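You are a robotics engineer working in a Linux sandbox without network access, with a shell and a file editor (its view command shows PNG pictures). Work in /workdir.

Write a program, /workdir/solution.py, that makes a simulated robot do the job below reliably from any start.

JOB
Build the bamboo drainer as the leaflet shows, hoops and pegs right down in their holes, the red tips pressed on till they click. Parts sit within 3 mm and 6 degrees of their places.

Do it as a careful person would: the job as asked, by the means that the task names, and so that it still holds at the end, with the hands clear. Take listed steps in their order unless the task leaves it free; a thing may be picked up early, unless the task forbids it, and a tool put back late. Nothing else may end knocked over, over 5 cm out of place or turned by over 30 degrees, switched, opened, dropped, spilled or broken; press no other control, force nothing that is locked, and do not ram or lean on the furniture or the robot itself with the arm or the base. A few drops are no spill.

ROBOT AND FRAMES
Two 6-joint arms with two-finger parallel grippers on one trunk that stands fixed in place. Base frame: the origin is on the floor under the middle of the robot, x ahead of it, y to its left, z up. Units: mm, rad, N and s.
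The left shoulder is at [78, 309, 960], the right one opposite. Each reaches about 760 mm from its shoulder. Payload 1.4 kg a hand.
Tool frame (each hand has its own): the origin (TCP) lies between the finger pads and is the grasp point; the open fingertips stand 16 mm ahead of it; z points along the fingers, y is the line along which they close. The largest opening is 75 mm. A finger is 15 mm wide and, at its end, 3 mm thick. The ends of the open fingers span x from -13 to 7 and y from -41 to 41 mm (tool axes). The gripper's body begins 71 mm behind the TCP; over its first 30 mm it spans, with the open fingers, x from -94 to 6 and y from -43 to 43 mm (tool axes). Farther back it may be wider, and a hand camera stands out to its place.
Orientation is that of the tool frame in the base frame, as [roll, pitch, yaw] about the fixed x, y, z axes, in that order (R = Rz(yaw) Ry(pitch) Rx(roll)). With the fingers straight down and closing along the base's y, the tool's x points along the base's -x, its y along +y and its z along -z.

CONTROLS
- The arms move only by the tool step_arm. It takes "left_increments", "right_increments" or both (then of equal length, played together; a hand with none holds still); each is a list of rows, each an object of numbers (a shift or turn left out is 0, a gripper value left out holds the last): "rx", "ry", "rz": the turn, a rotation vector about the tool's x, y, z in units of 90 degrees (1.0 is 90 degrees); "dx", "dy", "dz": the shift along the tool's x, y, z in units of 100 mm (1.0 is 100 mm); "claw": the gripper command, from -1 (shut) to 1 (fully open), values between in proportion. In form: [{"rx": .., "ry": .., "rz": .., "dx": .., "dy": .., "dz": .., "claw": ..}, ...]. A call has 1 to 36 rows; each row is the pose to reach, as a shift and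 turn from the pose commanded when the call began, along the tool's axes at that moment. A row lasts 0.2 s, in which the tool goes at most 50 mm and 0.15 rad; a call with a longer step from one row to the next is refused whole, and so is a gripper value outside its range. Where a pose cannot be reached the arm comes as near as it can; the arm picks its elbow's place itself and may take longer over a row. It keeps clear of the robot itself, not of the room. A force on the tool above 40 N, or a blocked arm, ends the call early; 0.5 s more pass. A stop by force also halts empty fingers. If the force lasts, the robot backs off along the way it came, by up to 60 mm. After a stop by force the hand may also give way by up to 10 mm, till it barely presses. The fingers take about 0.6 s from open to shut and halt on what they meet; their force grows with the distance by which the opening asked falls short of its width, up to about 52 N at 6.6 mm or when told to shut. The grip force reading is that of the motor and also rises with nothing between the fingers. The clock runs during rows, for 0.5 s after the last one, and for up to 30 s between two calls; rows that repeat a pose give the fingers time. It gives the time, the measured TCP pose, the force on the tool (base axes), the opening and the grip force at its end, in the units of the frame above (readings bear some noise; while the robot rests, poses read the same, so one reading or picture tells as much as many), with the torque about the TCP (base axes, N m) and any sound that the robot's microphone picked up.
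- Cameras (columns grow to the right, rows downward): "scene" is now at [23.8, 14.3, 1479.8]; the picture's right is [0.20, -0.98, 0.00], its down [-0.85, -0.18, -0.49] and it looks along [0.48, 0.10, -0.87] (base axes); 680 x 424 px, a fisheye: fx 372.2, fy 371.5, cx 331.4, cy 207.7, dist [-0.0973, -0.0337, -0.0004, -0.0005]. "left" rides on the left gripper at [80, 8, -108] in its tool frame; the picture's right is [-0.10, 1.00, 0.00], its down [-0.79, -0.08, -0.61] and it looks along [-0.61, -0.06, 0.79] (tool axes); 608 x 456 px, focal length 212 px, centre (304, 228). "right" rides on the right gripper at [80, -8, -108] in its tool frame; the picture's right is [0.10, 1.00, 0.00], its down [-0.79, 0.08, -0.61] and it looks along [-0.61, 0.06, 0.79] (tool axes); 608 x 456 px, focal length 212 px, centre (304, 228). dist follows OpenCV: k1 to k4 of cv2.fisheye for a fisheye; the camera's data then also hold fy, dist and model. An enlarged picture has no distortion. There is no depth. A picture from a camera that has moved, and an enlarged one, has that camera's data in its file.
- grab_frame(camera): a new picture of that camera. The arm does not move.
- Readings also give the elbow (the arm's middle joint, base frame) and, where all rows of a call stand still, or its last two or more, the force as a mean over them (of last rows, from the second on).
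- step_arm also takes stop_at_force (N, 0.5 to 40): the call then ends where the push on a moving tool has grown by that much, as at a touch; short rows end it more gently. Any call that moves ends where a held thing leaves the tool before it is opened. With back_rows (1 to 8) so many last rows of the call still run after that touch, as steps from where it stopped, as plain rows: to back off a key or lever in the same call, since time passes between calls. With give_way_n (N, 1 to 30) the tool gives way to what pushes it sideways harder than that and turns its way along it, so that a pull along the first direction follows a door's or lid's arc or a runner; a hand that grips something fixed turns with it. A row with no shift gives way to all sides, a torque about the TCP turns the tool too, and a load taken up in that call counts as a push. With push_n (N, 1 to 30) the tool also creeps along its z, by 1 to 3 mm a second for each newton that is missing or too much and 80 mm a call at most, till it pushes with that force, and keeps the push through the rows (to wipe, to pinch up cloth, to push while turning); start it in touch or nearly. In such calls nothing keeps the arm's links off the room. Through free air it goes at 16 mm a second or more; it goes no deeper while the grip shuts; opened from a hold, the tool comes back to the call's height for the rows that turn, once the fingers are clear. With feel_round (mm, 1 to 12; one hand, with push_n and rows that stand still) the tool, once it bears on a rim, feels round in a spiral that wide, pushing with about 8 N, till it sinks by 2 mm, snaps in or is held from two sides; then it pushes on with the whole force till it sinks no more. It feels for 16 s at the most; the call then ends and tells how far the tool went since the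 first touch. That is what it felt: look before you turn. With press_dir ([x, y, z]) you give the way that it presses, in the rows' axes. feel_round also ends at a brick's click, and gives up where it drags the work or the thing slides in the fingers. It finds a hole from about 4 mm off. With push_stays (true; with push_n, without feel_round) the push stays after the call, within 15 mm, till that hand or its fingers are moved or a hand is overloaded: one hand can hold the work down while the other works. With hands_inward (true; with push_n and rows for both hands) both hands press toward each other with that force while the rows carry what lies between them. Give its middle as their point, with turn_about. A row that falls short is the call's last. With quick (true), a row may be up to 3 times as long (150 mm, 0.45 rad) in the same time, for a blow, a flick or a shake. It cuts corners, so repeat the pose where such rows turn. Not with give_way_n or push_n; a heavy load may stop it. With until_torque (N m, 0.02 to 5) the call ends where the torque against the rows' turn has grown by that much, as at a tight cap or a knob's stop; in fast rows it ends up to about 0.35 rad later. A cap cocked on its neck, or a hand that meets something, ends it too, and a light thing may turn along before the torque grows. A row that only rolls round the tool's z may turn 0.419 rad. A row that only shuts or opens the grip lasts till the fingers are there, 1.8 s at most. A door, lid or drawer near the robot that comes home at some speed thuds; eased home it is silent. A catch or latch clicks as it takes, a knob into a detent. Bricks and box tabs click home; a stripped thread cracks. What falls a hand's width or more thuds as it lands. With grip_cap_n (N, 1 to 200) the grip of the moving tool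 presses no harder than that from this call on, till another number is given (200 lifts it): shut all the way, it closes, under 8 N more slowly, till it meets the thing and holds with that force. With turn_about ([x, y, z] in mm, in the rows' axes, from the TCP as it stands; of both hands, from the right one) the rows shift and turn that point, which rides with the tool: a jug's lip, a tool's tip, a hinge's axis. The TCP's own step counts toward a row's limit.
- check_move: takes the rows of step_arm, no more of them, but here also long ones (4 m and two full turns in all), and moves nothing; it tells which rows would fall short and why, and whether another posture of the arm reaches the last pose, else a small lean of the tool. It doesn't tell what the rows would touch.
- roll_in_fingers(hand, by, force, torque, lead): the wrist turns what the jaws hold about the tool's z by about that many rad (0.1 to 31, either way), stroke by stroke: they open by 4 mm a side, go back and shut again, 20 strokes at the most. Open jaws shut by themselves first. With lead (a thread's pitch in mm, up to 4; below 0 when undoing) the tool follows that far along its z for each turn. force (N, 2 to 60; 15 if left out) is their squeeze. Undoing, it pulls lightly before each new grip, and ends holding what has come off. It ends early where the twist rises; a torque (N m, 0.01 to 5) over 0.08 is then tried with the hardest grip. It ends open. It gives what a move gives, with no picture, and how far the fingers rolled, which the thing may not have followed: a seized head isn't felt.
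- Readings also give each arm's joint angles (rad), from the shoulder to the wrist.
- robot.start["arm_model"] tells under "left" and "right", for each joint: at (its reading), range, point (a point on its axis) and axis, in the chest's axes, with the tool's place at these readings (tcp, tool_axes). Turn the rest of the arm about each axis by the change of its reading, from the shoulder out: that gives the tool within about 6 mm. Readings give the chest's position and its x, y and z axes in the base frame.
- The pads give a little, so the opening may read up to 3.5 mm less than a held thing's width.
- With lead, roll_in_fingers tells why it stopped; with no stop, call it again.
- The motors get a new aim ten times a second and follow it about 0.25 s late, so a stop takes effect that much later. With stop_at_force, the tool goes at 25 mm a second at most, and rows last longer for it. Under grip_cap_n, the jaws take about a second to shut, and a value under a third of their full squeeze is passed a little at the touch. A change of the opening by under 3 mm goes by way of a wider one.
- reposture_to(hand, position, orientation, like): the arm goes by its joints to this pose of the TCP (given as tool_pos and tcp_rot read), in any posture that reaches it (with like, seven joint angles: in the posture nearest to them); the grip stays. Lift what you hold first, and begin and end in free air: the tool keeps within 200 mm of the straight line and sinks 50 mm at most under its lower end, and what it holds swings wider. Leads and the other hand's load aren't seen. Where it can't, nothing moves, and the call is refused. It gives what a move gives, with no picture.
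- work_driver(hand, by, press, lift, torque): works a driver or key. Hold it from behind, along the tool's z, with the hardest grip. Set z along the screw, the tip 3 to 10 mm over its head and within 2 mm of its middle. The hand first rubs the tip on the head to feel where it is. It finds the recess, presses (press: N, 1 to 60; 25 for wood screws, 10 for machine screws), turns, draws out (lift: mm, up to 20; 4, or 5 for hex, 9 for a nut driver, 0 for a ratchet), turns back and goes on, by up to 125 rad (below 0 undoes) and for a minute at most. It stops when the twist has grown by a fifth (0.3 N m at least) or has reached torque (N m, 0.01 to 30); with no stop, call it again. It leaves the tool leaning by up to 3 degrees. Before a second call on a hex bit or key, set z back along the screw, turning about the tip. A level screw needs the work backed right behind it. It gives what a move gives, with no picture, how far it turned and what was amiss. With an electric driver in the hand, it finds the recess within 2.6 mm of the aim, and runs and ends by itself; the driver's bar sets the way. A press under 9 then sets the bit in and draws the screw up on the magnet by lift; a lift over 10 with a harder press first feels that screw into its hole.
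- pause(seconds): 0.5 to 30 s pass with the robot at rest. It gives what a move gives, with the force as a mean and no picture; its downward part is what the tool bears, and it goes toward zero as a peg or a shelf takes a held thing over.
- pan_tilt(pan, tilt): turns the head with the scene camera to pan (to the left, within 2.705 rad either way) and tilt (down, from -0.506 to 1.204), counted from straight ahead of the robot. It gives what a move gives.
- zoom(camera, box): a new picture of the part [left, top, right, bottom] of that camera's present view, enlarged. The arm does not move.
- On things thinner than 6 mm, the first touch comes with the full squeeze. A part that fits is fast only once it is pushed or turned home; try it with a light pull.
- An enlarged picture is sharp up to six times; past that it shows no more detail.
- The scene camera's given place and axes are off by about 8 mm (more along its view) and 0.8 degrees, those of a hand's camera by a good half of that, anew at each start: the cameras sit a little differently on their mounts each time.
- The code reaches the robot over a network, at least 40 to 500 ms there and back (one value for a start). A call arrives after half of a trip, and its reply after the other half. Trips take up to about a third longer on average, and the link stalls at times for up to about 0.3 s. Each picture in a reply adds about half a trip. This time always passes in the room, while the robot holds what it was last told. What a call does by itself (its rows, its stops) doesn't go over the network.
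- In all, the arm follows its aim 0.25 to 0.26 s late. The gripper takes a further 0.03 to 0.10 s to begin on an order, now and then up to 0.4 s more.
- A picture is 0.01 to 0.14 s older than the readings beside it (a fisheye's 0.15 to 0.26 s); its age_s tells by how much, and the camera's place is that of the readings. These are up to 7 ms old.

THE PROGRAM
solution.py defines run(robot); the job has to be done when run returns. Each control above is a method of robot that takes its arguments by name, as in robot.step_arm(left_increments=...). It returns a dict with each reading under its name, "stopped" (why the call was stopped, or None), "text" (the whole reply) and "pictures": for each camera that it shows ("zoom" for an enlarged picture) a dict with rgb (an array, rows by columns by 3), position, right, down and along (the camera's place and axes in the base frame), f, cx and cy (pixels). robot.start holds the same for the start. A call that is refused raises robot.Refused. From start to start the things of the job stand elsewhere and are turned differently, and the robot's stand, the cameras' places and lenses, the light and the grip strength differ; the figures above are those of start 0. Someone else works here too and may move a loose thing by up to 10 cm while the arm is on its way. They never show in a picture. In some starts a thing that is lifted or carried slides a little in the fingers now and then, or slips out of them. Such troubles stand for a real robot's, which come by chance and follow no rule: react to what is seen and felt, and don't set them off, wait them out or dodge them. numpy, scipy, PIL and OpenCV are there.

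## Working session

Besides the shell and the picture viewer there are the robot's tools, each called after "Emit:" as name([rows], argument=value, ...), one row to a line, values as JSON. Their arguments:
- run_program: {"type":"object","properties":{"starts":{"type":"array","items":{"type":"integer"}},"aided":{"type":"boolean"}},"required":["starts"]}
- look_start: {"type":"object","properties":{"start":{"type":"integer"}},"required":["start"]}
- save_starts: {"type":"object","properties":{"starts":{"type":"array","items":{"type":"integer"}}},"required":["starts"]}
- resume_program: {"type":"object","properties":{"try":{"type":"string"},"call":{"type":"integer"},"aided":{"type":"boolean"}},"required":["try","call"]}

Start 0 reads:
time: 0.0
left_tool_pos: [280.3, 438.9, 965.8]
left_tcp_rot: [-3.137, -0.007, -3.14]
left_force: [0.8, 0.3, 0.3]
left_ft_torque: [0.03, 0.02, 0.0]
left_opening: 75.0
left_grasp_force: 0.1
left_joint angles: [-0.485, 0.11, 0.0, 1.768, 1.272, 1.569, -0.483]
left_elbow: [101.2, 322.4, 1222.3]
right_tool_pos: [245.5, -485.5, 964.9]
right_tcp_rot: [3.136, -0.002, 3.14]
right_force: [1.5, 0.1, 0.0]
right_ft_torque: [-0.01, 0.02, 0.02]
right_opening: 75.1
right_grasp_force: 0.1
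right_joint angles: [-0.682, 0.093, 0.0, 1.789, 1.264, 1.567, -0.681]
right_elbow: [95.2, -327.2, 1224.6]
chest position: [-0.1, 0.0, 960.1]
chest axes: [[1.0, 0.0, 0.0], [0.0, 1.0, 0.0], [0.0, 0.0, 1.0]]
head pan, tilt: [0.202, 1.056]
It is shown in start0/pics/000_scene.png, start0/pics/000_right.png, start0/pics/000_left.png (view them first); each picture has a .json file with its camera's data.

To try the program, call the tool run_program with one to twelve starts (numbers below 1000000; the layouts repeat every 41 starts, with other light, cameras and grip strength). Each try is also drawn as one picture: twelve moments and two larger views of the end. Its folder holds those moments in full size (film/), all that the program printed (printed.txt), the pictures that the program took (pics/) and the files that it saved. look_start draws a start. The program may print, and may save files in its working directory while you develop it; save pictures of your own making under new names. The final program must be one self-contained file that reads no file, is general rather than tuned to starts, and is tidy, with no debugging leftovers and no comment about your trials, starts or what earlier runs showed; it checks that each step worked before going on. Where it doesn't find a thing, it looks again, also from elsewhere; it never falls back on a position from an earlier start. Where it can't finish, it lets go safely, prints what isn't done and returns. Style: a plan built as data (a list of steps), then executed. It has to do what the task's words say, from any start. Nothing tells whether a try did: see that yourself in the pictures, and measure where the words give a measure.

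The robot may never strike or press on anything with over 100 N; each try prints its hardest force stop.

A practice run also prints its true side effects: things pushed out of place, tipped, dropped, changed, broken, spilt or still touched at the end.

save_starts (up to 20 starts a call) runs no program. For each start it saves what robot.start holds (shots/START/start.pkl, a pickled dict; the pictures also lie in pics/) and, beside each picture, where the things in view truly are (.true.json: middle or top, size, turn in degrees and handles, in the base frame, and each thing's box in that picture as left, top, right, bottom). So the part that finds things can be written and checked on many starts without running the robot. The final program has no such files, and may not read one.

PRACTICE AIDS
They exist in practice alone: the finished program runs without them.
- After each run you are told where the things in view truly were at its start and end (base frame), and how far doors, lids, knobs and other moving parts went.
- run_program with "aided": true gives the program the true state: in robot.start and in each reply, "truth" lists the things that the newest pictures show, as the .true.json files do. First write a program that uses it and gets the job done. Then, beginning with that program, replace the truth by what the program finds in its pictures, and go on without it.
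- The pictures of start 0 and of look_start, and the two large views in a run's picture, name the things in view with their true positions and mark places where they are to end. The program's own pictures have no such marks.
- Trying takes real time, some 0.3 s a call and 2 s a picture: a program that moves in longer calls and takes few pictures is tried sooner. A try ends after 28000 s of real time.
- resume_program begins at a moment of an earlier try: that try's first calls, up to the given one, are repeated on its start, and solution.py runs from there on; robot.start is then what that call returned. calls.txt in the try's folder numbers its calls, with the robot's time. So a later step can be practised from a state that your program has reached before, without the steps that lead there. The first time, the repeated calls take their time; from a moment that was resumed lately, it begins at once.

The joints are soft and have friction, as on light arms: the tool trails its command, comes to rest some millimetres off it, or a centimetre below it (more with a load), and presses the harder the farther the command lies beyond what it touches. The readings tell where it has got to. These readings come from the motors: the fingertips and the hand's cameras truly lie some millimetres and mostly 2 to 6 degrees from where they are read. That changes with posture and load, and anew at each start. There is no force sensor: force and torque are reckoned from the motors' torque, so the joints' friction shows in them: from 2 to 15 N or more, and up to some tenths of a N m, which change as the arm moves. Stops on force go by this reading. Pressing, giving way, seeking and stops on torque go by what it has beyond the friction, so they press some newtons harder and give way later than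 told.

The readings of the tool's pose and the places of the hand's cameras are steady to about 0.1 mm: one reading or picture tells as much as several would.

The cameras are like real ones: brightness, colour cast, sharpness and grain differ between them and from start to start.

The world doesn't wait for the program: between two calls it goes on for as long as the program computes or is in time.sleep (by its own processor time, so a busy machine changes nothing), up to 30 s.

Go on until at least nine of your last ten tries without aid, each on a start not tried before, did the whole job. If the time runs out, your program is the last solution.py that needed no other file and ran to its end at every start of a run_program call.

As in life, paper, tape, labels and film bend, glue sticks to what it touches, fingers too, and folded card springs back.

```bash
cd /workdir && ls -laR . | head -50 && cat start0/pics/*.json; nproc; free -g; python3 -V; pip list 2>/dev/null
```

```text
.:
total 16
drwxr-xr-x  4 agent agent 4096 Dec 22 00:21 .
drwxr-xr-x 22 root  root  4096 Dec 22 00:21 ..
drwxr-xr-x  2 agent agent 4096 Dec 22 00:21 pics
drwxr-xr-x  3 agent agent 4096 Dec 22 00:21 start0

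./pics:
total 8
drwxr-xr-x 2 agent agent 4096 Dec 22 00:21 .
drwxr-xr-x 4 agent agent 4096 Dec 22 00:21 ..

./start0:
total 12
drwxr-xr-x 3 agent agent 4096 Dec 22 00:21 .
drwxr-xr-x 4 agent agent 4096 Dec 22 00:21 ..
drwxr-xr-x 2 agent agent 4096 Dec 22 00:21 pics

./start0/pics:
total 1104
drwxr-xr-x 2 agent agent   4096 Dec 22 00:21 .
drwxr-xr-x 3 agent agent   4096 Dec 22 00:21 ..
-rw-r--r-- 1 agent agent    197 Jan  1  1970 000_left.json
-rw-r--r-- 1 agent agent 372131 Jan  1  1970 000_left.png
-rw-r--r-- 1 agent agent    196 Jan  1  1970 000_right.json
-rw-r--r-- 1 agent agent 343513 Jan  1  1970 000_right.png
-rw-r--r-- 1 agent agent    273 Jan  1  1970 000_scene.json
-rw-r--r-- 1 agent agent 392354 Jan  1  1970 000_scene.png
{"position": [201.1, 447.5, 1074.5], "right": [0.0962, 0.9954, -0.0065], "down": [0.7911, -0.0726, 0.6073], "along": [0.604, -0.0636, -0.7944], "f": 212.5, "cx": 304.0, "cy": 228.0, "age_s": 0.037}{"position": [165.4, -494.5, 1072.8], "right": [-0.095, 0.9955, 0.0056], "down": [0.7881, 0.0718, 0.6114], "along": [0.6082, 0.0624, -0.7913], "f": 212.5, "cx": 304.0, "cy": 228.0, "age_s": 0.033}{"position": [23.8, 14.3, 1479.8], "right": [0.2014, -0.9795, 0.0], "down": [-0.8525, -0.1753, -0.4924], "along": [0.4823, 0.0991, -0.8704], "f": 372.2, "cx": 331.4, "cy": 207.7, "fy": 371.5, "dist": [-0.0973, -0.0337, -0.0004, -0.0005], "model": "fisheye", "age_s": 0.171}2
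               total        used        free      shared  buff/cache   available
Mem:               3           0           3           0           0           3
Swap:              0           0           0
Python 3.13.15
```

View /workdir/start0/pics/000_scene.png

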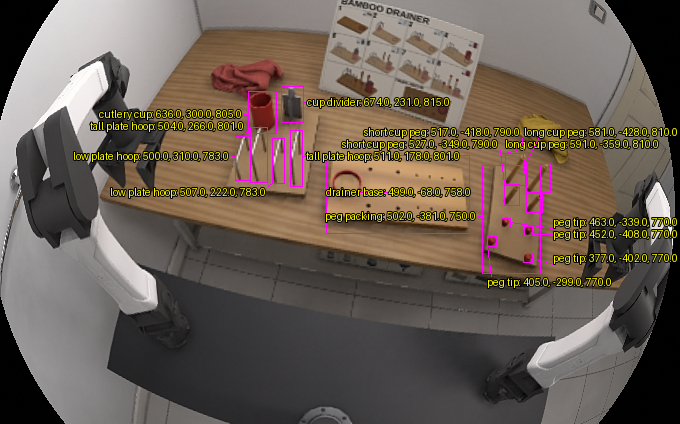

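View /workdir/start0/pics/000_right.png

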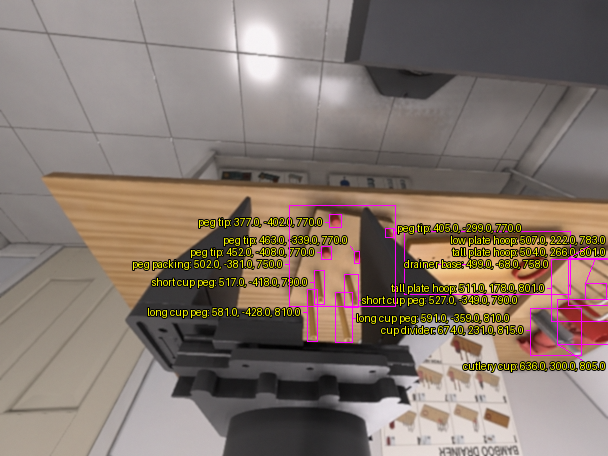

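View /workdir/start0/pics/000_left.png

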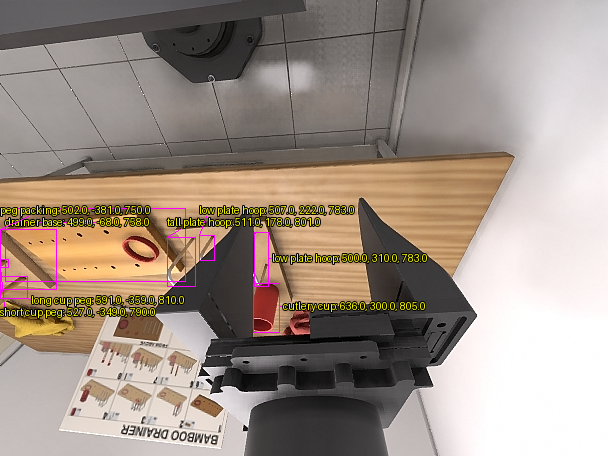

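Emit:
save_starts(starts=[0,1,2,3,4,5,6,7,8,9,10,11,12,13,14,15,16,17,18,19])

```text
shots/0: start.pkl, pics/000_scene.true.json, pics/000_right.true.json, pics/000_left.true.json
shots/1: start.pkl, pics/000_scene.true.json, pics/000_right.true.json, pics/000_left.true.json
shots/2: start.pkl, pics/000_scene.true.json, pics/000_right.true.json, pics/000_left.true.json
shots/3: start.pkl, pics/000_scene.true.json, pics/000_right.true.json, pics/000_left.true.json
shots/4: start.pkl, pics/000_scene.true.json, pics/000_right.true.json, pics/000_left.true.json
shots/5: start.pkl, pics/000_scene.true.json, pics/000_right.true.json, pics/000_left.true.json
shots/6: start.pkl, pics/000_scene.true.json, pics/000_right.true.json, pics/000_left.true.json
shots/7: start.pkl, pics/000_scene.true.json, pics/000_right.true.json, pics/000_left.true.json
shots/8: start.pkl, pics/000_scene.true.json, pics/000_right.true.json, pics/000_left.true.json
shots/9: start.pkl, pics/000_scene.true.json, pics/000_right.true.json, pics/000_left.true.json
shots/10: start.pkl, pics/000_scene.true.json, pics/000_right.true.json, pics/000_left.true.json
shots/11: start.pkl, pics/000_scene.true.json, pics/000_right.true.json, pics/000_left.true.json
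shots/12: start.pkl, pics/000_scene.true.json, pics/000_right.true.json, pics/000_left.true.json
shots/13: start.pkl, pics/000_scene.true.json, pics/000_right.true.json, pics/000_left.true.json
shots/14: start.pkl, pics/000_scene.true.json, pics/000_right.true.json, pics/000_left.true.json
shots/15: start.pkl, pics/000_scene.true.json, pics/000_right.true.json, pics/000_left.true.json
shots/16: start.pkl, pics/000_scene.true.json, pics/000_right.true.json, pics/000_left.true.json
shots/17: start.pkl, pics/000_scene.true.json, pics/000_right.true.json, pics/000_left.true.json
shots/18: start.pkl, pics/000_scene.true.json, pics/000_right.true.json, pics/000_left.true.json
shots/19: start.pkl, pics/000_scene.true.json, pics/000_right.true.json, pics/000_left.true.json
```

Emit:
look_start(start=1)

```text
time: 0.0
left_tool_pos: [270.3, 455.0, 965.8]
left_tcp_rot: [3.14, -0.002, -3.135]
left_force: [0.8, 0.4, 0.7]
left_ft_torque: [-0.01, 0.01, 0.02]
left_opening: 74.8
left_grasp_force: 0.1
left_joint angles: [-0.548, 0.099, 0.0, 1.778, 1.265, 1.573, -0.541]
left_elbow: [99.2, 323.4, 1222.6]
right_tool_pos: [348.8, -190.6, 966.5]
right_tcp_rot: [-3.133, 0.014, -3.14]
right_force: [0.4, -0.1, -0.1]
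right_ft_torque: [0.03, -0.02, 0.0]
right_opening: 75.1
right_grasp_force: 0.0
right_joint angles: [0.325, 0.291, 0.0, 1.543, 1.299, 1.583, 0.323]
right_elbow: [151.2, -270.6, 1212.9]
chest position: [-0.1, 0.0, 959.9]
chest axes: [[1.0, 0.0, 0.0], [0.0, 1.0, 0.0], [0.0, 0.0, 1.0]]
head pan, tilt: [-0.096, 1.201]
pictures: runs/002_start1/pics/000_scene.png, runs/002_start1/pics/000_right.png, runs/002_start1/pics/000_left.png
```

```bash
cd /workdir && ls -R shots/0 runs; cat shots/0/pics/000_scene.true.json; python3 -c "
import pickle
d=pickle.load(open('shots/0/start.pkl','rb'))
for k,v in d.items():
    if k=='pictures':
        for c,p in v.items(): print(c,{a:(b if a!='rgb' else b.shape) for a,b in p.items()})
    else: print(k,':',v)
"; python3 -c "
import numpy, scipy, cv2, PIL; print(numpy.__version__, scipy.__version__, cv2.__version__, PIL.__version__)
try:
    import matplotlib; print('mpl')
except Exception as e: print(e)
"; which gcc g++ cc
```

```text
runs:
002_start1

runs/002_start1:
pics

runs/002_start1/pics:
000_left.json
000_left.png
000_right.json
000_right.png
000_scene.json
000_scene.png

shots/0:
pics
start.pkl

shots/0/pics:
000_left.json
000_left.png
000_left.true.json
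000_right.json
000_right.png
000_right.true.json
000_scene.json
000_scene.png
000_scene.true.json
{"time_s": 0.0, "things": [{"name": "drainer base", "centre": [499.0, -68.0, 758.0], "size": [330.0, 170.0, 37.0], "yaw": 95.0, "tilt": 0, "foot_top_z": [740.0, 777.0], "box": [326, 155, 469, 233]}, {"name": "tall plate hoop", "centre": [504.0, 266.0, 801.0], "size": [6.0, 98.0, 116.0], "yaw": -85.0, "tilt": 0, "foot_top_z": [743.0, 859.0], "box": [250, 127, 267, 182]}, {"name": "tall plate hoop", "centre": [511.0, 178.0, 801.0], "size": [6.0, 98.0, 116.0], "yaw": -85.0, "tilt": 0, "foot_top_z": [743.0, 859.0], "box": [290, 130, 302, 186]}, {"name": "low plate hoop", "centre": [500.0, 310.0, 783.0], "size": [6.0, 98.0, 81.0], "yaw": -85.0, "tilt": 0, "foot_top_z": [743.0, 824.0], "box": [235, 136, 250, 180]}, {"name": "low plate hoop", "centre": [507.0, 222.0, 783.0], "size": [6.0, 98.0, 81.0], "yaw": -85.0, "tilt": 0, "foot_top_z": [743.0, 824.0], "box": [272, 138, 284, 183]}, {"name": "cutlery cup", "centre": [636.0, 300.0, 805.0], "size": [58.0, 58.0, 90.0], "yaw": -85.0, "tilt": 0, "foot_top_z": [760.0, 850.0], "box": [248, 91, 276, 133]}, {"name": "cup divider", "centre": [674.0, 231.0, 815.0], "size": [50.0, 50.0, 110.0], "yaw": 85.0, "tilt": 0, "foot_top_z": [760.0, 870.0], "box": [281, 86, 303, 122]}, {"name": "long cup peg", "centre": [591.0, -359.0, 810.0], "size": [14.0, 14.0, 133.0], "yaw": -99.0, "tilt": 0, "foot_top_z": [744.0, 877.0], "box": [505, 153, 527, 185]}, {"name": "long cup peg", "centre": [581.0, -428.0, 810.0], "size": [14.0, 14.0, 133.0], "yaw": -99.0, "tilt": 0, "foot_top_z": [744.0, 877.0], "box": [526, 163, 550, 192]}, {"name": "short cup peg", "centre": [527.0, -349.0, 790.0], "size": [14.0, 14.0, 93.0], "yaw": -99.0, "tilt": 0, "foot_top_z": [744.0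, 837.0], "box": [504, 184, 519, 205]}, {"name": "short cup peg", "centre": [517.0, -418.0, 790.0], "size": [14.0, 14.0, 93.0], "yaw": -99.0, "tilt": 0, "foot_top_z": [744.0, 837.0], "box": [526, 193, 542, 212]}, {"name": "peg tip", "centre": [463.0, -339.0, 770.0], "size": [18.0, 18.0, 20.0], "yaw": 81.0, "tilt": 0, "foot_top_z": [760.0, 779.0], "box": [501, 218, 510, 227]}, {"name": "peg tip", "centre": [452.0, -408.0, 770.0], "size": [18.0, 18.0, 20.0], "yaw": 81.0, "tilt": 0, "foot_top_z": [760.0, 779.0], "box": [524, 226, 532, 235]}, {"name": "peg tip", "centre": [405.0, -299.0, 770.0], "size": [18.0, 18.0, 20.0], "yaw": -86.0, "tilt": 0, "foot_top_z": [760.0, 779.0], "box": [487, 236, 496, 246]}, {"name": "peg tip", "centre": [377.0, -402.0, 770.0], "size": [18.0, 18.0, 20.0], "yaw": 131.0, "tilt": 0, "foot_top_z": [760.0, 779.0], "box": [523, 253, 532, 262]}, {"name": "peg packing", "centre": [502.0, -381.0, 750.0], "size": [150.0, 260.0, 20.0], "yaw": -99.0, "tilt": 0, "foot_top_z": [740.0, 760.0], "box": [482, 165, 540, 273]}]}stopped : None
text : time: 0.0
left_tool_pos: [280.3, 438.9, 965.8]
left_tcp_rot: [-3.137, -0.007, -3.14]
left_force: [0.8, 0.3, 0.3]
left_ft_torque: [0.03, 0.02, 0.0]
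left_opening: 75.0
left_grasp_force: 0.1
left_joint angles: [-0.485, 0.11, 0.0, 1.768, 1.272, 1.569, -0.483]
left_elbow: [101.2, 322.4, 1222.3]
right_tool_pos: [245.5, -485.5, 964.9]
right_tcp_rot: [3.136, -0.002, 3.14]
right_force: [1.5, 0.1, 0.0]
right_ft_torque: [-0.01, 0.02, 0.02]
right_opening: 75.1
right_grasp_force: 0.1
right_joint angles: [-0.682, 0.093, 0.0, 1.789, 1.264, 1.567, -0.681]
right_elbow: [95.2, -327.2, 1224.6]
chest position: [-0.1, 0.0, 960.1]
chest axes: [[1.0, 0.0, 0.0], [0.0, 1.0, 0.0], [0.0, 0.0, 1.0]]
head pan, tilt: [0.202, 1.056]
time : 0.0
left_tool_pos : [280.3, 438.9, 965.8]
left_tcp_rot : [-3.137, -0.007, -3.14]
left_force : [0.8, 0.3, 0.3]
left_ft_torque : [0.03, 0.02, 0.0]
left_opening : 75.0
left_grasp_force : 0.1
left_joint angles : [-0.485, 0.11, 0.0, 1.768, 1.272, 1.569, -0.483]
left_elbow : [101.2, 322.4, 1222.3]
right_tool_pos : [245.5, -485.5, 964.9]
right_tcp_rot : [3.136, -0.002, 3.14]
right_force : [1.5, 0.1, 0.0]
right_ft_torque : [-0.01, 0.02, 0.02]
right_opening : 75.1
right_grasp_force : 0.1
right_joint angles : [-0.682, 0.093, 0.0, 1.789, 1.264, 1.567, -0.681]
right_elbow : [95.2, -327.2, 1224.6]
chest position : [-0.1, 0.0, 960.1]
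chest axes : [[1.0, 0.0, 0.0], [0.0, 1.0, 0.0], [0.0, 0.0, 1.0]]
head pan, tilt : [0.202, 1.056]
scene {'position': array([  23.8,   14.3, 1479.8]), 'right': array([ 0.2014, -0.9795,  0.    ]), 'down': array([-0.8525, -0.1753, -0.4924]), 'along': array([ 0.4823,  0.0991, -0.8704]), 'f': 372.2, 'cx': 331.4, 'cy': 207.7, 'fy': 371.5, 'dist': array([-0.0973, -0.0337, -0.0004, -0.0005]), 'model': 'fisheye', 'age_s': 0.171, 'rgb': (424, 680, 3)}
right {'position': array([ 165.4, -494.5, 1072.8]), 'right': array([-0.095 ,  0.9955,  0.0056]), 'down': array([0.7881, 0.0718, 0.6114]), 'along': array([ 0.6082,  0.0624, -0.7913]), 'f': 212.5, 'cx': 304.0, 'cy': 228.0, 'age_s': 0.033, 'rgb': (456, 608, 3)}
left {'position': array([ 201.1,  447.5, 1074.5]), 'right': array([ 0.0962,  0.9954, -0.0065]), 'down': array([ 0.7911, -0.0726,  0.6073]), 'along': array([ 0.604 , -0.0636, -0.7944]), 'f': 212.5, 'cx': 304.0, 'cy': 228.0, 'age_s': 0.037, 'rgb': (456, 608, 3)}
arm_model : {'left': {'at': [-0.48555, 0.10996, 0.0, 1.76715, 1.27287, 1.56835, -0.48415], 'range': [[-2.58309, 3.01942], [-1.53589, 2.05949], [0.0, 0.0], [0.03491, 3.05433], [-1.53589, 1.53589], [0.03491, 3.10669], [-2.05949, 2.05949]], 'point': [[60.0, 300.0, -40.9], [77.7, 309.3, 0.0], [77.7, 309.3, 0.0], [103.3, 322.8, 262.4], [325.9, 440.3, 245.7], [360.3, 458.5, 171.4], [325.1, 439.8, 136.4]], 'axis': [[0.0, 0.0, -1.0], [-0.4667, 0.8844, 0.0], [0.0, 0.0, 0.0], [-0.4667, 0.8844, 0.0], [-0.4667, 0.8844, 0.0], [0.8844, 0.4667, -0.0084], [0.0062, 0.0061, 1.0]], 'slides': [False, False, False, False, False, False, False], 'tcp': [280.3, 439.0, 5.7], 'tool_axes': [[-1.0, -0.0015, 0.0062], [-0.0016, 1.0, -0.0061], [-0.0062, -0.0061, -1.0]]}, 'right': {'at': [-0.68207, 0.09303, 0.0, 1.78861, 1.26397, 1.56748, -0.68015], 'range':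 [[-2.58309, 3.01942], [-1.53589, 2.05949], [0.0, 0.0], [0.03491, 3.05433], [-1.53589, 1.53589], [0.03491, 3.10669], [-2.05949, 2.05949]], 'point': [[60.0, -300.0, -40.9], [75.5, -312.6, 0.0], [75.5, -312.6, 0.0], [94.6, -328.0, 262.9], [289.9, -486.6, 245.0], [320.3, -511.4, 170.9], [289.6, -486.3, 135.7]], 'axis': [[0.0, 0.0, 1.0], [0.6304, 0.7763, 0.0], [0.0, 0.0, 0.0], [0.6304, 0.7763, 0.0], [0.6304, 0.7763, 0.0], [-0.7763, 0.6304, 0.004], [-0.0011, 0.0051, -1.0]], 'slides': [False, False, False, False, False, False, False], 'tcp': [245.5, -485.5, 4.8], 'tool_axes': [[-1.0, 0.0019, 0.0011], [0.0019, 1.0, 0.0051], [-0.0011, 0.0051, -1.0]]}}
2.3.5 1.16.1 4.12.0 12.3.0
No module named 'matplotlib'which: no gcc in (/usr/local/sbin:/usr/local/bin:/usr/sbin:/usr/bin:/sbin:/bin)
which: no g++ in (/usr/local/sbin:/usr/local/bin:/usr/sbin:/usr/bin:/sbin:/bin)
which: no cc in (/usr/local/sbin:/usr/local/bin:/usr/sbin:/usr/bin:/sbin:/bin)
```

View /workdir/runs/002_start1/pics/000_scene.png

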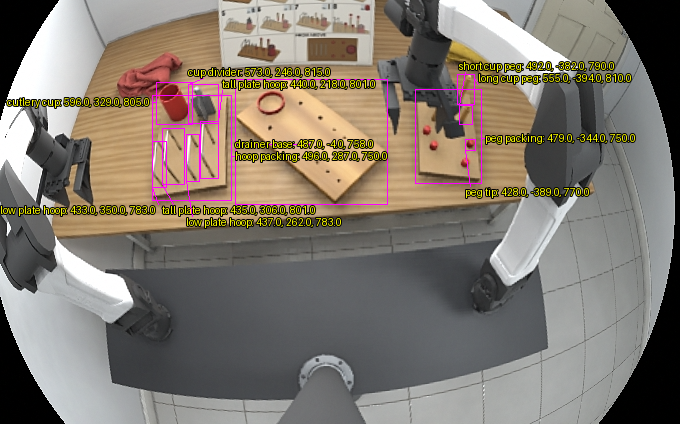

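```bash
cd /workdir && cat > solution.py <<'EOF'
import numpy as np
from PIL import Image
def run(robot):
    r = robot.pan_tilt(pan=0.0, tilt=0.75)
    print(r['text'])
    r = robot.grab_frame(camera='scene')
    print(r['text'])
    for box in ([240,60,440,200],[240,80,340,150],[300,80,400,150],[240,130,340,200],[300,130,400,200],[330,100,430,170]):
        r = robot.zoom(camera='scene', box=box)
        print(r['text']); print({k:(v if k!='rgb' else v.shape) for k,v in r['pictures']['zoom'].items()})
EOF
python3 - <<'EOF'
import json,glob
for s in range(20):
    T={}
    for c in ('scene','left','right'):
        for t in json.load(open(f'/workdir/shots/{s}/pics/000_{c}.true.json'))['things']:
            T[(t['name'],tuple(t['centre']))]=t
    print(s)
    for k,t in sorted(T.items()):
        if t['name'] in ('drainer base','hoop packing','peg packing','cutlery cup','cup divider') or 'hoop' in t['name']:
            print('   ',t['name'],t['centre'],t['size'],t['yaw'],t['foot_top_z'])
EOF
```

```text
0
    cup divider [674.0, 231.0, 815.0] [50.0, 50.0, 110.0] 85.0 [760.0, 870.0]
    cutlery cup [636.0, 300.0, 805.0] [58.0, 58.0, 90.0] -85.0 [760.0, 850.0]
    drainer base [499.0, -68.0, 758.0] [330.0, 170.0, 37.0] 95.0 [740.0, 777.0]
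    low plate hoop [500.0, 310.0, 783.0] [6.0, 98.0, 81.0] -85.0 [743.0, 824.0]
    low plate hoop [507.0, 222.0, 783.0] [6.0, 98.0, 81.0] -85.0 [743.0, 824.0]
    peg packing [502.0, -381.0, 750.0] [150.0, 260.0, 20.0] -99.0 [740.0, 760.0]
    tall plate hoop [504.0, 266.0, 801.0] [6.0, 98.0, 116.0] -85.0 [743.0, 859.0]
    tall plate hoop [511.0, 178.0, 801.0] [6.0, 98.0, 116.0] -85.0 [743.0, 859.0]
1
    cup divider [573.0, 246.0, 815.0] [50.0, 50.0, 110.0] -87.0 [760.0, 870.0]
    cutlery cup [596.0, 329.0, 805.0] [58.0, 58.0, 90.0] 62.0 [760.0, 850.0]
    drainer base [487.0, -4.0, 758.0] [330.0, 170.0, 37.0] 42.0 [740.0, 777.0]
    hoop packing [496.0, 287.0, 750.0] [190.0, 260.0, 20.0] -87.0 [740.0, 760.0]
    low plate hoop [433.0, 350.0, 783.0] [6.0, 98.0, 81.0] -87.0 [743.0, 824.0]
    low plate hoop [437.0, 262.0, 783.0] [6.0, 98.0, 81.0] -87.0 [743.0, 824.0]
    peg packing [479.0, -344.0, 750.0] [150.0, 260.0, 20.0] -101.0 [740.0, 760.0]
    tall plate hoop [435.0, 306.0, 801.0] [6.0, 98.0, 116.0] -87.0 [743.0, 859.0]
    tall plate hoop [440.0, 218.0, 801.0] [6.0, 98.0, 116.0] -87.0 [743.0, 859.0]
2
    cup divider [458.0, 218.0, 815.0] [50.0, 50.0, 110.0] 3.0 [760.0, 870.0]
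    cutlery cup [473.0, 326.0, 805.0] [58.0, 58.0, 90.0] -64.0 [760.0, 850.0]
    drainer base [431.0, 0.0, 758.0] [330.0, 170.0, 37.0] -174.0 [740.0, 777.0]
    hoop packing [401.0, 246.0, 750.0] [190.0, 260.0, 20.0] -80.0 [740.0, 760.0]
    low plate hoop [331.0, 301.0, 783.0] [6.0, 98.0, 81.0] -80.0 [743.0, 824.0]
    low plate hoop [345.0, 214.0, 783.0] [6.0, 98.0, 81.0] -80.0 [743.0, 824.0]
    tall plate hoop [338.0, 257.0, 801.0] [6.0, 98.0, 116.0] -80.0 [743.0, 859.0]
    tall plate hoop [353.0, 170.0, 801.0] [6.0, 98.0, 116.0] -80.0 [743.0, 859.0]
3
    cup divider [524.0, 255.0, 815.0] [50.0, 50.0, 110.0] -86.0 [760.0, 870.0]
    cutlery cup [547.0, 326.0, 805.0] [58.0, 58.0, 90.0] -176.0 [760.0, 850.0]
    drainer base [485.0, -18.0, 758.0] [330.0, 170.0, 37.0] -108.0 [740.0, 777.0]
    hoop packing [445.0, 294.0, 750.0] [190.0, 260.0, 20.0] -86.0 [740.0, 760.0]
    low plate hoop [380.0, 355.0, 783.0] [6.0, 98.0, 81.0] -86.0 [743.0, 824.0]
    low plate hoop [387.0, 268.0, 783.0] [6.0, 98.0, 81.0] -86.0 [743.0, 824.0]
    tall plate hoop [384.0, 311.0, 801.0] [6.0, 98.0, 116.0] -86.0 [743.0, 859.0]
    tall plate hoop [391.0, 224.0, 801.0] [6.0, 98.0, 116.0] -86.0 [743.0, 859.0]
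4
    cup divider [509.0, 345.0, 815.0] [50.0, 50.0, 110.0] 116.0 [760.0, 870.0]
    cutlery cup [549.0, 445.0, 805.0] [58.0, 58.0, 90.0] -91.0 [760.0, 850.0]
    drainer base [486.0, 112.0, 758.0] [330.0, 170.0, 37.0] -164.0 [740.0, 777.0]
    hoop packing [474.0, 401.0, 750.0] [190.0, 260.0, 20.0] -91.0 [740.0, 760.0]
    low plate hoop [414.0, 380.0, 783.0] [6.0, 98.0, 81.0] -91.0 [743.0, 824.0]
    low plate hoop [415.0, 468.0, 783.0] [6.0, 98.0, 81.0] -91.0 [743.0, 824.0]
    tall plate hoop [413.0, 336.0, 801.0] [6.0, 98.0, 116.0] -91.0 [743.0, 859.0]
    tall plate hoop [414.0, 424.0, 801.0] [6.0, 98.0, 116.0] -91.0 [743.0, 859.0]
5
    cup divider [505.0, 326.0, 815.0] [50.0, 50.0, 110.0] -75.0 [760.0, 870.0]
    cutlery cup [438.0, 421.0, 805.0] [58.0, 58.0, 90.0] 111.0 [760.0, 850.0]
    drainer base [422.0, 27.0, 758.0] [330.0, 170.0, 37.0] -23.0 [740.0, 777.0]
    hoop packing [421.0, 350.0, 750.0] [190.0, 260.0, 20.0] -75.0 [740.0, 760.0]
    low plate hoop [347.0, 399.0, 783.0] [6.0, 98.0, 81.0] -75.0 [743.0, 824.0]
    low plate hoop [369.0, 314.0, 783.0] [6.0, 98.0, 81.0] -75.0 [743.0, 824.0]
    tall plate hoop [358.0, 356.0, 801.0] [6.0, 98.0, 116.0] -75.0 [743.0, 859.0]
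    tall plate hoop [380.0, 271.0, 801.0] [6.0, 98.0, 116.0] -75.0 [743.0, 859.0]
6
    cup divider [580.0, 349.0, 815.0] [50.0, 50.0, 110.0] 153.0 [760.0, 870.0]
    cutlery cup [560.0, 460.0, 805.0] [58.0, 58.0, 90.0] -96.0 [760.0, 850.0]
    drainer base [453.0, 76.0, 758.0] [330.0, 170.0, 37.0] -124.0 [740.0, 777.0]
    low plate hoop [411.0, 457.0, 783.0] [6.0, 98.0, 81.0] -87.0 [743.0, 824.0]
    low plate hoop [416.0, 369.0, 783.0] [6.0, 98.0, 81.0] -87.0 [743.0, 824.0]
    peg packing [482.0, -241.0, 750.0] [150.0, 260.0, 20.0] -100.0 [740.0, 760.0]
    tall plate hoop [413.0, 413.0, 801.0] [6.0, 98.0, 116.0] -87.0 [743.0, 859.0]
    tall plate hoop [419.0, 325.0, 801.0] [6.0, 98.0, 116.0] -87.0 [743.0, 859.0]
7
    cup divider [490.0, 257.0, 815.0] [50.0, 50.0, 110.0] 34.0 [760.0, 870.0]
    cutlery cup [523.0, 338.0, 805.0] [58.0, 58.0, 90.0] -91.0 [760.0, 850.0]
    drainer base [499.0, 1.0, 758.0] [330.0, 170.0, 37.0] -93.0 [740.0, 777.0]
    low plate hoop [387.0, 273.0, 783.0] [6.0, 98.0, 81.0] -91.0 [743.0, 824.0]
    low plate hoop [388.0, 361.0, 783.0] [6.0, 98.0, 81.0] -91.0 [743.0, 824.0]
    peg packing [417.0, -298.0, 750.0] [150.0, 260.0, 20.0] -90.0 [740.0, 760.0]
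    tall plate hoop [386.0, 229.0, 801.0] [6.0, 98.0, 116.0] -91.0 [743.0, 859.0]
    tall plate hoop [387.0, 317.0, 801.0] [6.0, 98.0, 116.0] -91.0 [743.0, 859.0]
8
    cup divider [461.0, 239.0, 815.0] [50.0, 50.0, 110.0] -95.0 [760.0, 870.0]
    cutlery cup [468.0, 329.0, 805.0] [58.0, 58.0, 90.0] -95.0 [760.0, 850.0]
    drainer base [358.0, -18.0, 758.0] [330.0, 170.0, 37.0] 76.0 [740.0, 777.0]
    hoop packing [390.0, 290.0, 750.0] [190.0, 260.0, 20.0] -95.0 [740.0, 760.0]
    low plate hoop [328.0, 273.0, 783.0] [6.0, 98.0, 81.0] -95.0 [743.0, 824.0]
    low plate hoop [335.0, 361.0, 783.0] [6.0, 98.0, 81.0] -95.0 [743.0, 824.0]
    tall plate hoop [325.0, 229.0, 801.0] [6.0, 98.0, 116.0] -95.0 [743.0, 859.0]
    tall plate hoop [332.0, 317.0, 801.0] [6.0, 98.0, 116.0] -95.0 [743.0, 859.0]
9
    cup divider [467.0, 112.0, 815.0] [50.0, 50.0, 110.0] -156.0 [760.0, 870.0]
    cutlery cup [520.0, 213.0, 805.0] [58.0, 58.0, 90.0] -60.0 [760.0, 850.0]
    drainer base [430.0, -61.0, 758.0] [330.0, 170.0, 37.0] -7.0 [740.0, 777.0]
    hoop packing [428.0, 193.0, 750.0] [190.0, 260.0, 20.0] -105.0 [740.0, 760.0]
    low plate hoop [364.0, 187.0, 783.0] [6.0, 98.0, 81.0] -105.0 [743.0, 824.0]
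    low plate hoop [386.0, 272.0, 783.0] [6.0, 98.0, 81.0] -105.0 [743.0, 824.0]
    tall plate hoop [353.0, 145.0, 801.0] [6.0, 98.0, 116.0] -105.0 [743.0, 859.0]
    tall plate hoop [375.0, 230.0, 801.0] [6.0, 98.0, 116.0] -105.0 [743.0, 859.0]
10
    cutlery cup [557.0, 435.0, 805.0] [58.0, 58.0, 90.0] -162.0 [760.0, 850.0]
    drainer base [483.0, 67.0, 758.0] [330.0, 170.0, 37.0] -91.0 [740.0, 777.0]
    hoop packing [521.0, 381.0, 750.0] [190.0, 260.0, 20.0] -81.0 [740.0, 760.0]
    low plate hoop [451.0, 437.0, 783.0] [6.0, 98.0, 81.0] -81.0 [743.0, 824.0]
    low plate hoop [465.0, 350.0, 783.0] [6.0, 98.0, 81.0] -81.0 [743.0, 824.0]
    peg packing [490.0, -229.0, 750.0] [150.0, 260.0, 20.0] -82.0 [740.0, 760.0]
    tall plate hoop [458.0, 393.0, 801.0] [6.0, 98.0, 116.0] -81.0 [743.0, 859.0]
    tall plate hoop [471.0, 306.0, 801.0] [6.0, 98.0, 116.0] -81.0 [743.0, 859.0]
11
    cup divider [567.0, 310.0, 815.0] [50.0, 50.0, 110.0] -73.0 [760.0, 870.0]
    cutlery cup [515.0, 424.0, 805.0] [58.0, 58.0, 90.0] 137.0 [760.0, 850.0]
    drainer base [482.0, 30.0, 758.0] [330.0, 170.0, 37.0] -8.0 [740.0, 777.0]
    low plate hoop [409.0, 360.0, 783.0] [6.0, 98.0, 81.0] -92.0 [743.0, 824.0]
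    low plate hoop [413.0, 448.0, 783.0] [6.0, 98.0, 81.0] -92.0 [743.0, 824.0]
    peg packing [452.0, -216.0, 750.0] [150.0, 260.0, 20.0] -79.0 [740.0, 760.0]
    tall plate hoop [408.0, 316.0, 801.0] [6.0, 98.0, 116.0] -92.0 [743.0, 859.0]
    tall plate hoop [411.0, 404.0, 801.0] [6.0, 98.0, 116.0] -92.0 [743.0, 859.0]
12
    cup divider [560.0, 204.0, 815.0] [50.0, 50.0, 110.0] -87.0 [760.0, 870.0]
    cutlery cup [522.0, 305.0, 805.0] [58.0, 58.0, 90.0] 53.0 [760.0, 850.0]
    drainer base [529.0, -75.0, 758.0] [330.0, 170.0, 37.0] 99.0 [740.0, 777.0]
    low plate hoop [419.0, 308.0, 783.0] [6.0, 98.0, 81.0] -87.0 [743.0, 824.0]
    low plate hoop [424.0, 220.0, 783.0] [6.0, 98.0, 81.0] -87.0 [743.0, 824.0]
    peg packing [483.0, -397.0, 750.0] [150.0, 260.0, 20.0] -95.0 [740.0, 760.0]
    tall plate hoop [421.0, 264.0, 801.0] [6.0, 98.0, 116.0] -87.0 [743.0, 859.0]
    tall plate hoop [426.0, 176.0, 801.0] [6.0, 98.0, 116.0] -87.0 [743.0, 859.0]
13
    cup divider [492.0, 258.0, 815.0] [50.0, 50.0, 110.0] -33.0 [760.0, 870.0]
    cutlery cup [453.0, 374.0, 805.0] [58.0, 58.0, 90.0] 111.0 [760.0, 850.0]
    drainer base [427.0, 8.0, 758.0] [330.0, 170.0, 37.0] 153.0 [740.0, 777.0]
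    low plate hoop [347.0, 302.0, 783.0] [6.0, 98.0, 81.0] -90.0 [743.0, 824.0]
    low plate hoop [347.0, 390.0, 783.0] [6.0, 98.0, 81.0] -90.0 [743.0, 824.0]
    peg packing [410.0, -288.0, 750.0] [150.0, 260.0, 20.0] -72.0 [740.0, 760.0]
    tall plate hoop [347.0, 258.0, 801.0] [6.0, 98.0, 116.0] -90.0 [743.0, 859.0]
    tall plate hoop [347.0, 346.0, 801.0] [6.0, 98.0, 116.0] -90.0 [743.0, 859.0]
14
    cup divider [640.0, 264.0, 815.0] [50.0, 50.0, 110.0] -60.0 [760.0, 870.0]
    cutlery cup [679.0, 343.0, 805.0] [58.0, 58.0, 90.0] 91.0 [760.0, 850.0]
    drainer base [561.0, -20.0, 758.0] [330.0, 170.0, 37.0] 97.0 [740.0, 777.0]
    hoop packing [583.0, 282.0, 750.0] [190.0, 260.0, 20.0] -92.0 [740.0, 760.0]
    low plate hoop [522.0, 262.0, 783.0] [6.0, 98.0, 81.0] -92.0 [743.0, 824.0]
    low plate hoop [525.0, 350.0, 783.0] [6.0, 98.0, 81.0] -92.0 [743.0, 824.0]
    peg packing [524.0, -350.0, 750.0] [150.0, 260.0, 20.0] -79.0 [740.0, 760.0]
    tall plate hoop [521.0, 218.0, 801.0] [6.0, 98.0, 116.0] -92.0 [743.0, 859.0]
    tall plate hoop [523.0, 306.0, 801.0] [6.0, 98.0, 116.0] -92.0 [743.0, 859.0]
15
    cup divider [575.0, 123.0, 815.0] [50.0, 50.0, 110.0] 50.0 [760.0, 870.0]
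    cutlery cup [582.0, 234.0, 805.0] [58.0, 58.0, 90.0] -95.0 [760.0, 850.0]
    drainer base [449.0, -113.0, 758.0] [330.0, 170.0, 37.0] 86.0 [740.0, 777.0]
    low plate hoop [441.0, 180.0, 783.0] [6.0, 98.0, 81.0] -95.0 [743.0, 824.0]
    low plate hoop [450.0, 267.0, 783.0] [6.0, 98.0, 81.0] -95.0 [743.0, 824.0]
    peg packing [489.0, -408.0, 750.0] [150.0, 260.0, 20.0] -84.0 [740.0, 760.0]
    tall plate hoop [437.0, 136.0, 801.0] [6.0, 98.0, 116.0] -95.0 [743.0, 859.0]
    tall plate hoop [445.0, 223.0, 801.0] [6.0, 98.0, 116.0] -95.0 [743.0, 859.0]
16
    cup divider [502.0, 303.0, 815.0] [50.0, 50.0, 110.0] 114.0 [760.0, 870.0]
    cutlery cup [474.0, 392.0, 805.0] [58.0, 58.0, 90.0] -91.0 [760.0, 850.0]
    drainer base [419.0, 35.0, 758.0] [330.0, 170.0, 37.0] -81.0 [740.0, 777.0]
    low plate hoop [337.0, 327.0, 783.0] [6.0, 98.0, 81.0] -91.0 [743.0, 824.0]
    low plate hoop [339.0, 415.0, 783.0] [6.0, 98.0, 81.0] -91.0 [743.0, 824.0]
    peg packing [394.0, -242.0, 750.0] [150.0, 260.0, 20.0] -91.0 [740.0, 760.0]
    tall plate hoop [337.0, 283.0, 801.0] [6.0, 98.0, 116.0] -91.0 [743.0, 859.0]
    tall plate hoop [338.0, 371.0, 801.0] [6.0, 98.0, 116.0] -91.0 [743.0, 859.0]
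17
    cup divider [581.0, 141.0, 815.0] [50.0, 50.0, 110.0] -81.0 [760.0, 870.0]
    cutlery cup [522.0, 226.0, 805.0] [58.0, 58.0, 90.0] 29.0 [760.0, 850.0]
    drainer base [479.0, -111.0, 758.0] [330.0, 170.0, 37.0] -91.0 [740.0, 777.0]
    hoop packing [482.0, 198.0, 750.0] [190.0, 260.0, 20.0] -80.0 [740.0, 760.0]
    low plate hoop [411.0, 252.0, 783.0] [6.0, 98.0, 81.0] -80.0 [743.0, 824.0]
    low plate hoop [427.0, 166.0, 783.0] [6.0, 98.0, 81.0] -80.0 [743.0, 824.0]
    tall plate hoop [419.0, 209.0, 801.0] [6.0, 98.0, 116.0] -80.0 [743.0, 859.0]
    tall plate hoop [434.0, 122.0, 801.0] [6.0, 98.0, 116.0] -80.0 [743.0, 859.0]
18
    cup divider [540.0, 116.0, 815.0] [50.0, 50.0, 110.0] -93.0 [760.0, 870.0]
    cutlery cup [520.0, 203.0, 805.0] [58.0, 58.0, 90.0] -68.0 [760.0, 850.0]
    drainer base [490.0, -132.0, 758.0] [330.0, 170.0, 37.0] 11.0 [740.0, 777.0]
    hoop packing [468.0, 165.0, 750.0] [190.0, 260.0, 20.0] -93.0 [740.0, 760.0]
    low plate hoop [407.0, 146.0, 783.0] [6.0, 98.0, 81.0] -93.0 [743.0, 824.0]
    low plate hoop [411.0, 234.0, 783.0] [6.0, 98.0, 81.0] -93.0 [743.0, 824.0]
    peg packing [449.0, -422.0, 750.0] [150.0, 260.0, 20.0] -84.0 [740.0, 760.0]
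    tall plate hoop [404.0, 102.0, 801.0] [6.0, 98.0, 116.0] -93.0 [743.0, 859.0]
    tall plate hoop [409.0, 190.0, 801.0] [6.0, 98.0, 116.0] -93.0 [743.0, 859.0]
19
    cup divider [597.0, 345.0, 815.0] [50.0, 50.0, 110.0] -73.0 [760.0, 870.0]
    cutlery cup [569.0, 455.0, 805.0] [58.0, 58.0, 90.0] -177.0 [760.0, 850.0]
    drainer base [461.0, 20.0, 758.0] [330.0, 170.0, 37.0] 93.0 [740.0, 777.0]
    hoop packing [512.0, 366.0, 750.0] [190.0, 260.0, 20.0] -73.0 [740.0, 760.0]
    low plate hoop [435.0, 411.0, 783.0] [6.0, 98.0, 81.0] -73.0 [743.0, 824.0]
    low plate hoop [461.0, 327.0, 783.0] [6.0, 98.0, 81.0] -73.0 [743.0, 824.0]
    tall plate hoop [448.0, 369.0, 801.0] [6.0, 98.0, 116.0] -73.0 [743.0, 859.0]
    tall plate hoop [474.0, 285.0, 801.0] [6.0, 98.0, 116.0] -73.0 [743.0, 859.0]
```

Emit:
run_program(starts=[0])

```text
start 0: the program ran to its end; ended at 2 s after 8 calls; force stops 0; side effects: none; picture: runs/003_start0/film.png
truly, at the start (base frame, mm): drainer base middle [499.0, -68.0, 758.0], turned 95.0 degrees; tall plate hoop middle [504.0, 266.0, 801.0], turned -85.0 degrees; tall plate hoop middle [511.0, 178.0, 801.0], turned -85.0 degrees; low plate hoop middle [500.0, 310.0, 783.0], turned -85.0 degrees; low plate hoop middle [507.0, 222.0, 783.0], turned -85.0 degrees; cutlery cup middle [636.0, 300.0, 805.0], turned -85.0 degrees; cup divider middle [674.0, 231.0, 815.0], turned 85.0 degrees; long cup peg middle [591.0, -359.0, 810.0], turned -99.0 degrees; long cup peg middle [581.0, -428.0, 810.0], turned -99.0 degrees; short cup peg middle [527.0, -349.0, 790.0], turned -99.0 degrees; short cup peg middle [517.0, -418.0, 790.0], turned -99.0 degrees; peg tip middle [463.0, -339.0, 770.0], turned 81.0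 degrees; peg tip middle [452.0, -408.0, 770.0], turned 81.0 degrees; peg tip middle [405.0, -299.0, 770.0], turned -86.0 degrees; peg tip middle [377.0, -402.0, 770.0], turned 131.0 degrees; peg packing middle [502.0, -381.0, 750.0], turned -99.0 degrees
truly, at the end (base frame, mm): drainer base middle [499.0, -68.0, 758.0], turned 95.0 degrees; tall plate hoop middle [504.0, 266.0, 801.0], turned -85.0 degrees; tall plate hoop middle [511.0, 178.0, 801.0], turned -85.0 degrees; low plate hoop middle [500.0, 310.0, 783.0], turned -85.0 degrees; low plate hoop middle [507.0, 222.0, 783.0], turned -85.0 degrees; cutlery cup middle [636.0, 300.0, 805.0], turned -85.0 degrees; cup divider middle [674.0, 231.0, 815.0], turned 85.0 degrees; long cup peg middle [591.0, -359.0, 810.0], turned -99.0 degrees; long cup peg middle [581.0, -428.0, 810.0], turned -99.0 degrees; short cup peg middle [527.0, -349.0, 790.0], turned -99.0 degrees; short cup peg middle [517.0, -418.0, 790.0], turned -99.0 degrees; peg tip middle [463.0, -339.0, 770.0], turned 81.0 degrees; peg tip middle [452.0, -408.0, 770.0], turned 81.0 degrees; peg tip middle [405.0, -299.0, 770.0], turned -86.0 degrees; peg tip middle [377.0, -402.0, 770.0], turned 131.0 degrees; peg packing middle [502.0, -381.0, 750.0], turned -99.0 degrees
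68, 1.272, 1.569, -0.483]
left_elbow: [101.2, 322.4, 1222.3]
right_tool_pos: [245.6, -485.4, 964.9]
right_tcp_rot: [3.136, -0.002, 3.14]
right_force: [1.3, 0.4, -0.3]
right_ft_torque: [0.01, 0.01, 0.02]
right_opening: 75.1
right_grasp_force: 0.0
right_joint angles: [-0.681, 0.093, 0.0, 1.789, 1.264, 1.567, -0.681]
right_elbow: [95.2, -327.2, 1224.6]
chest position: [-0.1, 0.0, 960.1]
chest axes: [[1.0, 0.0, 0.0], [0.0, 1.0, 0.0], [0.0, 0.0, 1.0]]
head pan, tilt: [0.0, 0.749]
taken
3.04 times; it has an f, cx and cy of its own
{'position': array([ 4.4600e+01, -1.0000e-01,  1.5049e+03]), 'right': array([-7.e-04, -1.e+00,  0.e+00]), 'down': array([-6.810e-01,  5.000e-04, -7.323e-01]), 'along': array([ 7.323e-01, -5.000e-04, -6.810e-01]), 'f': 1130.8, 'cx': 308.5, 'cy': 604.6, 'age_s': 0.188, 'rgb': (680, 680, 3)}
6.26 times; it has an f, cx and cy of its own
{'position': array([ 4.4600e+01, -1.0000e-01,  1.5049e+03]), 'right': array([-7.e-04, -1.e+00,  0.e+00]), 'down': array([-6.810e-01,  5.000e-04, -7.323e-01]), 'along': array([ 7.323e-01, -5.000e-04, -6.810e-01]), 'f': 2330.8, 'cx': 622.6, 'cy': 958.4, 'age_s': 0.184, 'rgb': (680, 680, 3)}
6.36 times; it has an f, cx and cy of its own
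{'position': array([ 4.4600e+01, -1.0000e-01,  1.5049e+03]), 'right': array([-7.e-04, -1.e+00,  0.e+00]), 'down': array([-6.810e-01,  5.000e-04, -7.323e-01]), 'along': array([ 7.323e-01, -5.000e-04, -6.810e-01]), 'f': 2367.1, 'cx': 211.4, 'cy': 962.8, 'age_s': 0.181, 'rgb': (680, 680, 3)}
6.50 times; it has an f, cx and cy of its own
{'position': array([ 4.4600e+01, -1.0000e-01,  1.5049e+03]), 'right': array([-7.e-04, -1.e+00,  0.e+00]), 'down': array([-6.810e-01,  5.000e-04, -7.323e-01]), 'along': array([ 7.323e-01, -5.000e-04, -6.810e-01]), 'f': 2419.7, 'cx': 622.6, 'cy': 630.1, 'age_s': 0.177, 'rgb': (680, 680, 3)}
6.60 times; it has an f, cx and cy of its own
{'position': array([ 4.4600e+01, -1.0000e-01,  1.5049e+03]), 'right': array([-7.e-04, -1.e+00,  0.e+00]), 'down': array([-6.810e-01,  5.000e-04, -7.323e-01]), 'along': array([ 7.323e-01, -5.000e-04, -6.810e-01]), 'f': 2454.9, 'cx': 211.5, 'cy': 631.1, 'age_s': 0.173, 'rgb': (680, 680, 3)}
6.33 times; it has an f, cx and cy of its own
{'position': array([ 4.4600e+01, -1.0000e-01,  1.5049e+03]), 'right': array([-7.e-04, -1.e+00,  0.e+00]), 'down': array([-6.810e-01,  5.000e-04, -7.323e-01]), 'along': array([ 7.323e-01, -5.000e-04, -6.810e-01]), 'f': 2356.1, 'cx': 9.3, 'cy': 826.7, 'age_s': 0.179, 'rgb': (680, 680, 3)}
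```

```bash
cd /workdir && ls -R runs/003_start0; cat runs/003_start0/calls.txt
```

```text
runs/003_start0:
calls.txt
film
film.png
pics
printed.txt
solution.py

runs/003_start0/film:
00_0s.png
01_0s.png
02_0s.png
03_1s.png
04_1s.png
05_1s.png
06_1s.png
07_1s.png
08_1s.png
09_2s.png
10_2s.png
11_2s.png

runs/003_start0/pics:
000_left.json
000_left.png
000_right.json
000_right.png
000_scene.json
000_scene.png
002_scene.json
002_scene.png
003_zoom.json
003_zoom.png
004_zoom.json
004_zoom.png
005_zoom.json
005_zoom.png
006_zoom.json
006_zoom.png
007_zoom.json
007_zoom.png
008_zoom.json
008_zoom.png
1 1.3 s pan_tilt
2 1.4 s grab_frame
3 1.5 s zoom
4 1.6 s zoom
5 1.8 s zoom
6 1.9 s zoom
7 2.0 s zoom
8 2.1 s zoom
```

View /workdir/runs/003_start0/film.png

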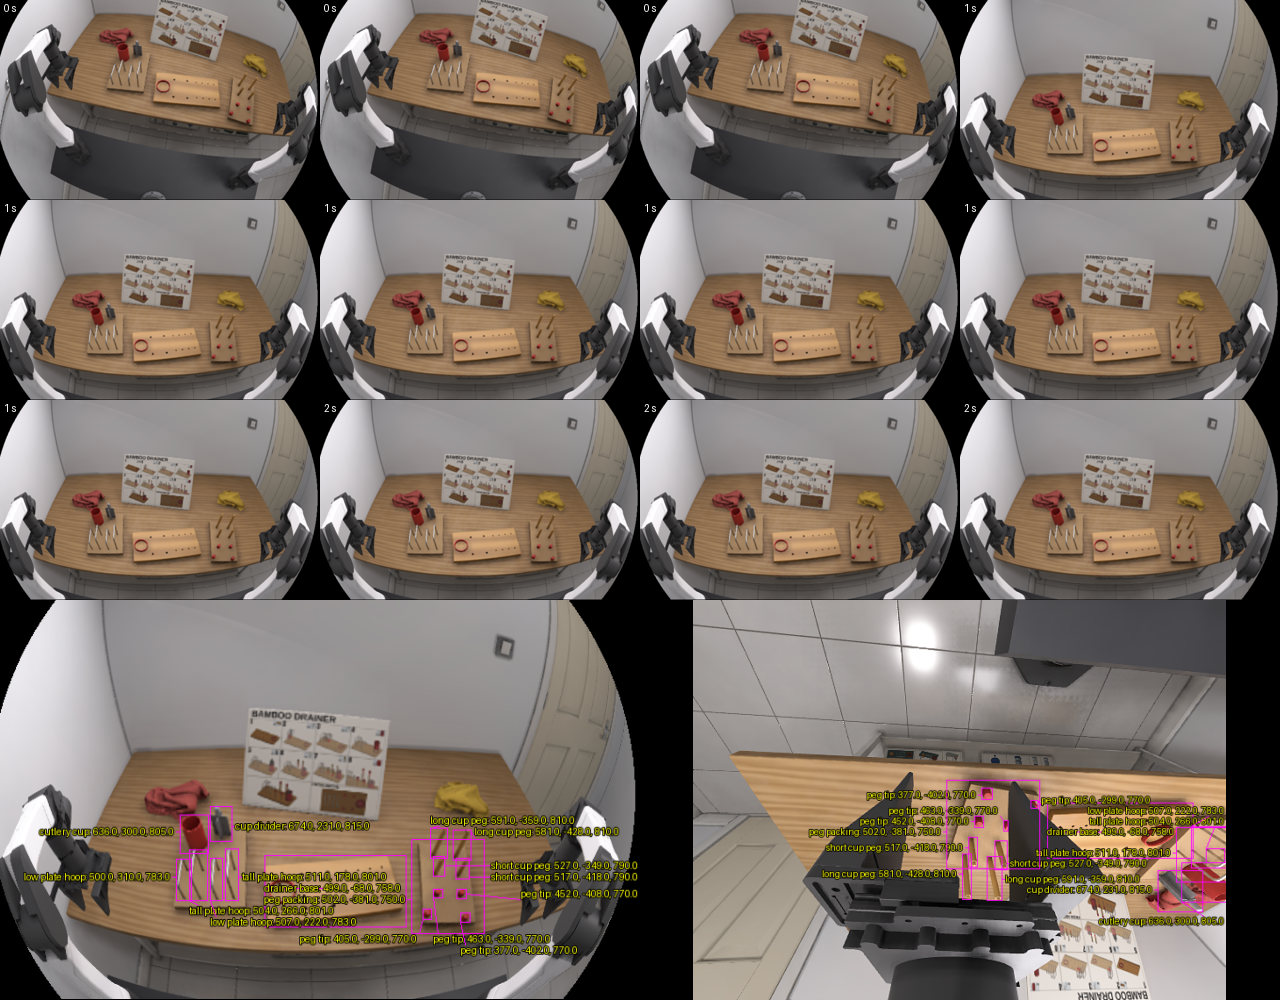

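```bash
cd /workdir && cat > solution.py <<'EOF'
import numpy as np
from PIL import Image
def run(robot):
    r = robot.pan_tilt(pan=0.0, tilt=0.75)
    for box in ([245,100,425,240],[255,110,345,180],[330,115,420,190],[255,160,345,230],[325,165,420,235],[180,205,270,330],[275,255,435,335],[435,235,520,345]):
        r = robot.zoom(camera='scene', box=box)
        print(r['text'][-60:])
EOF
```

```text
(no output)
```

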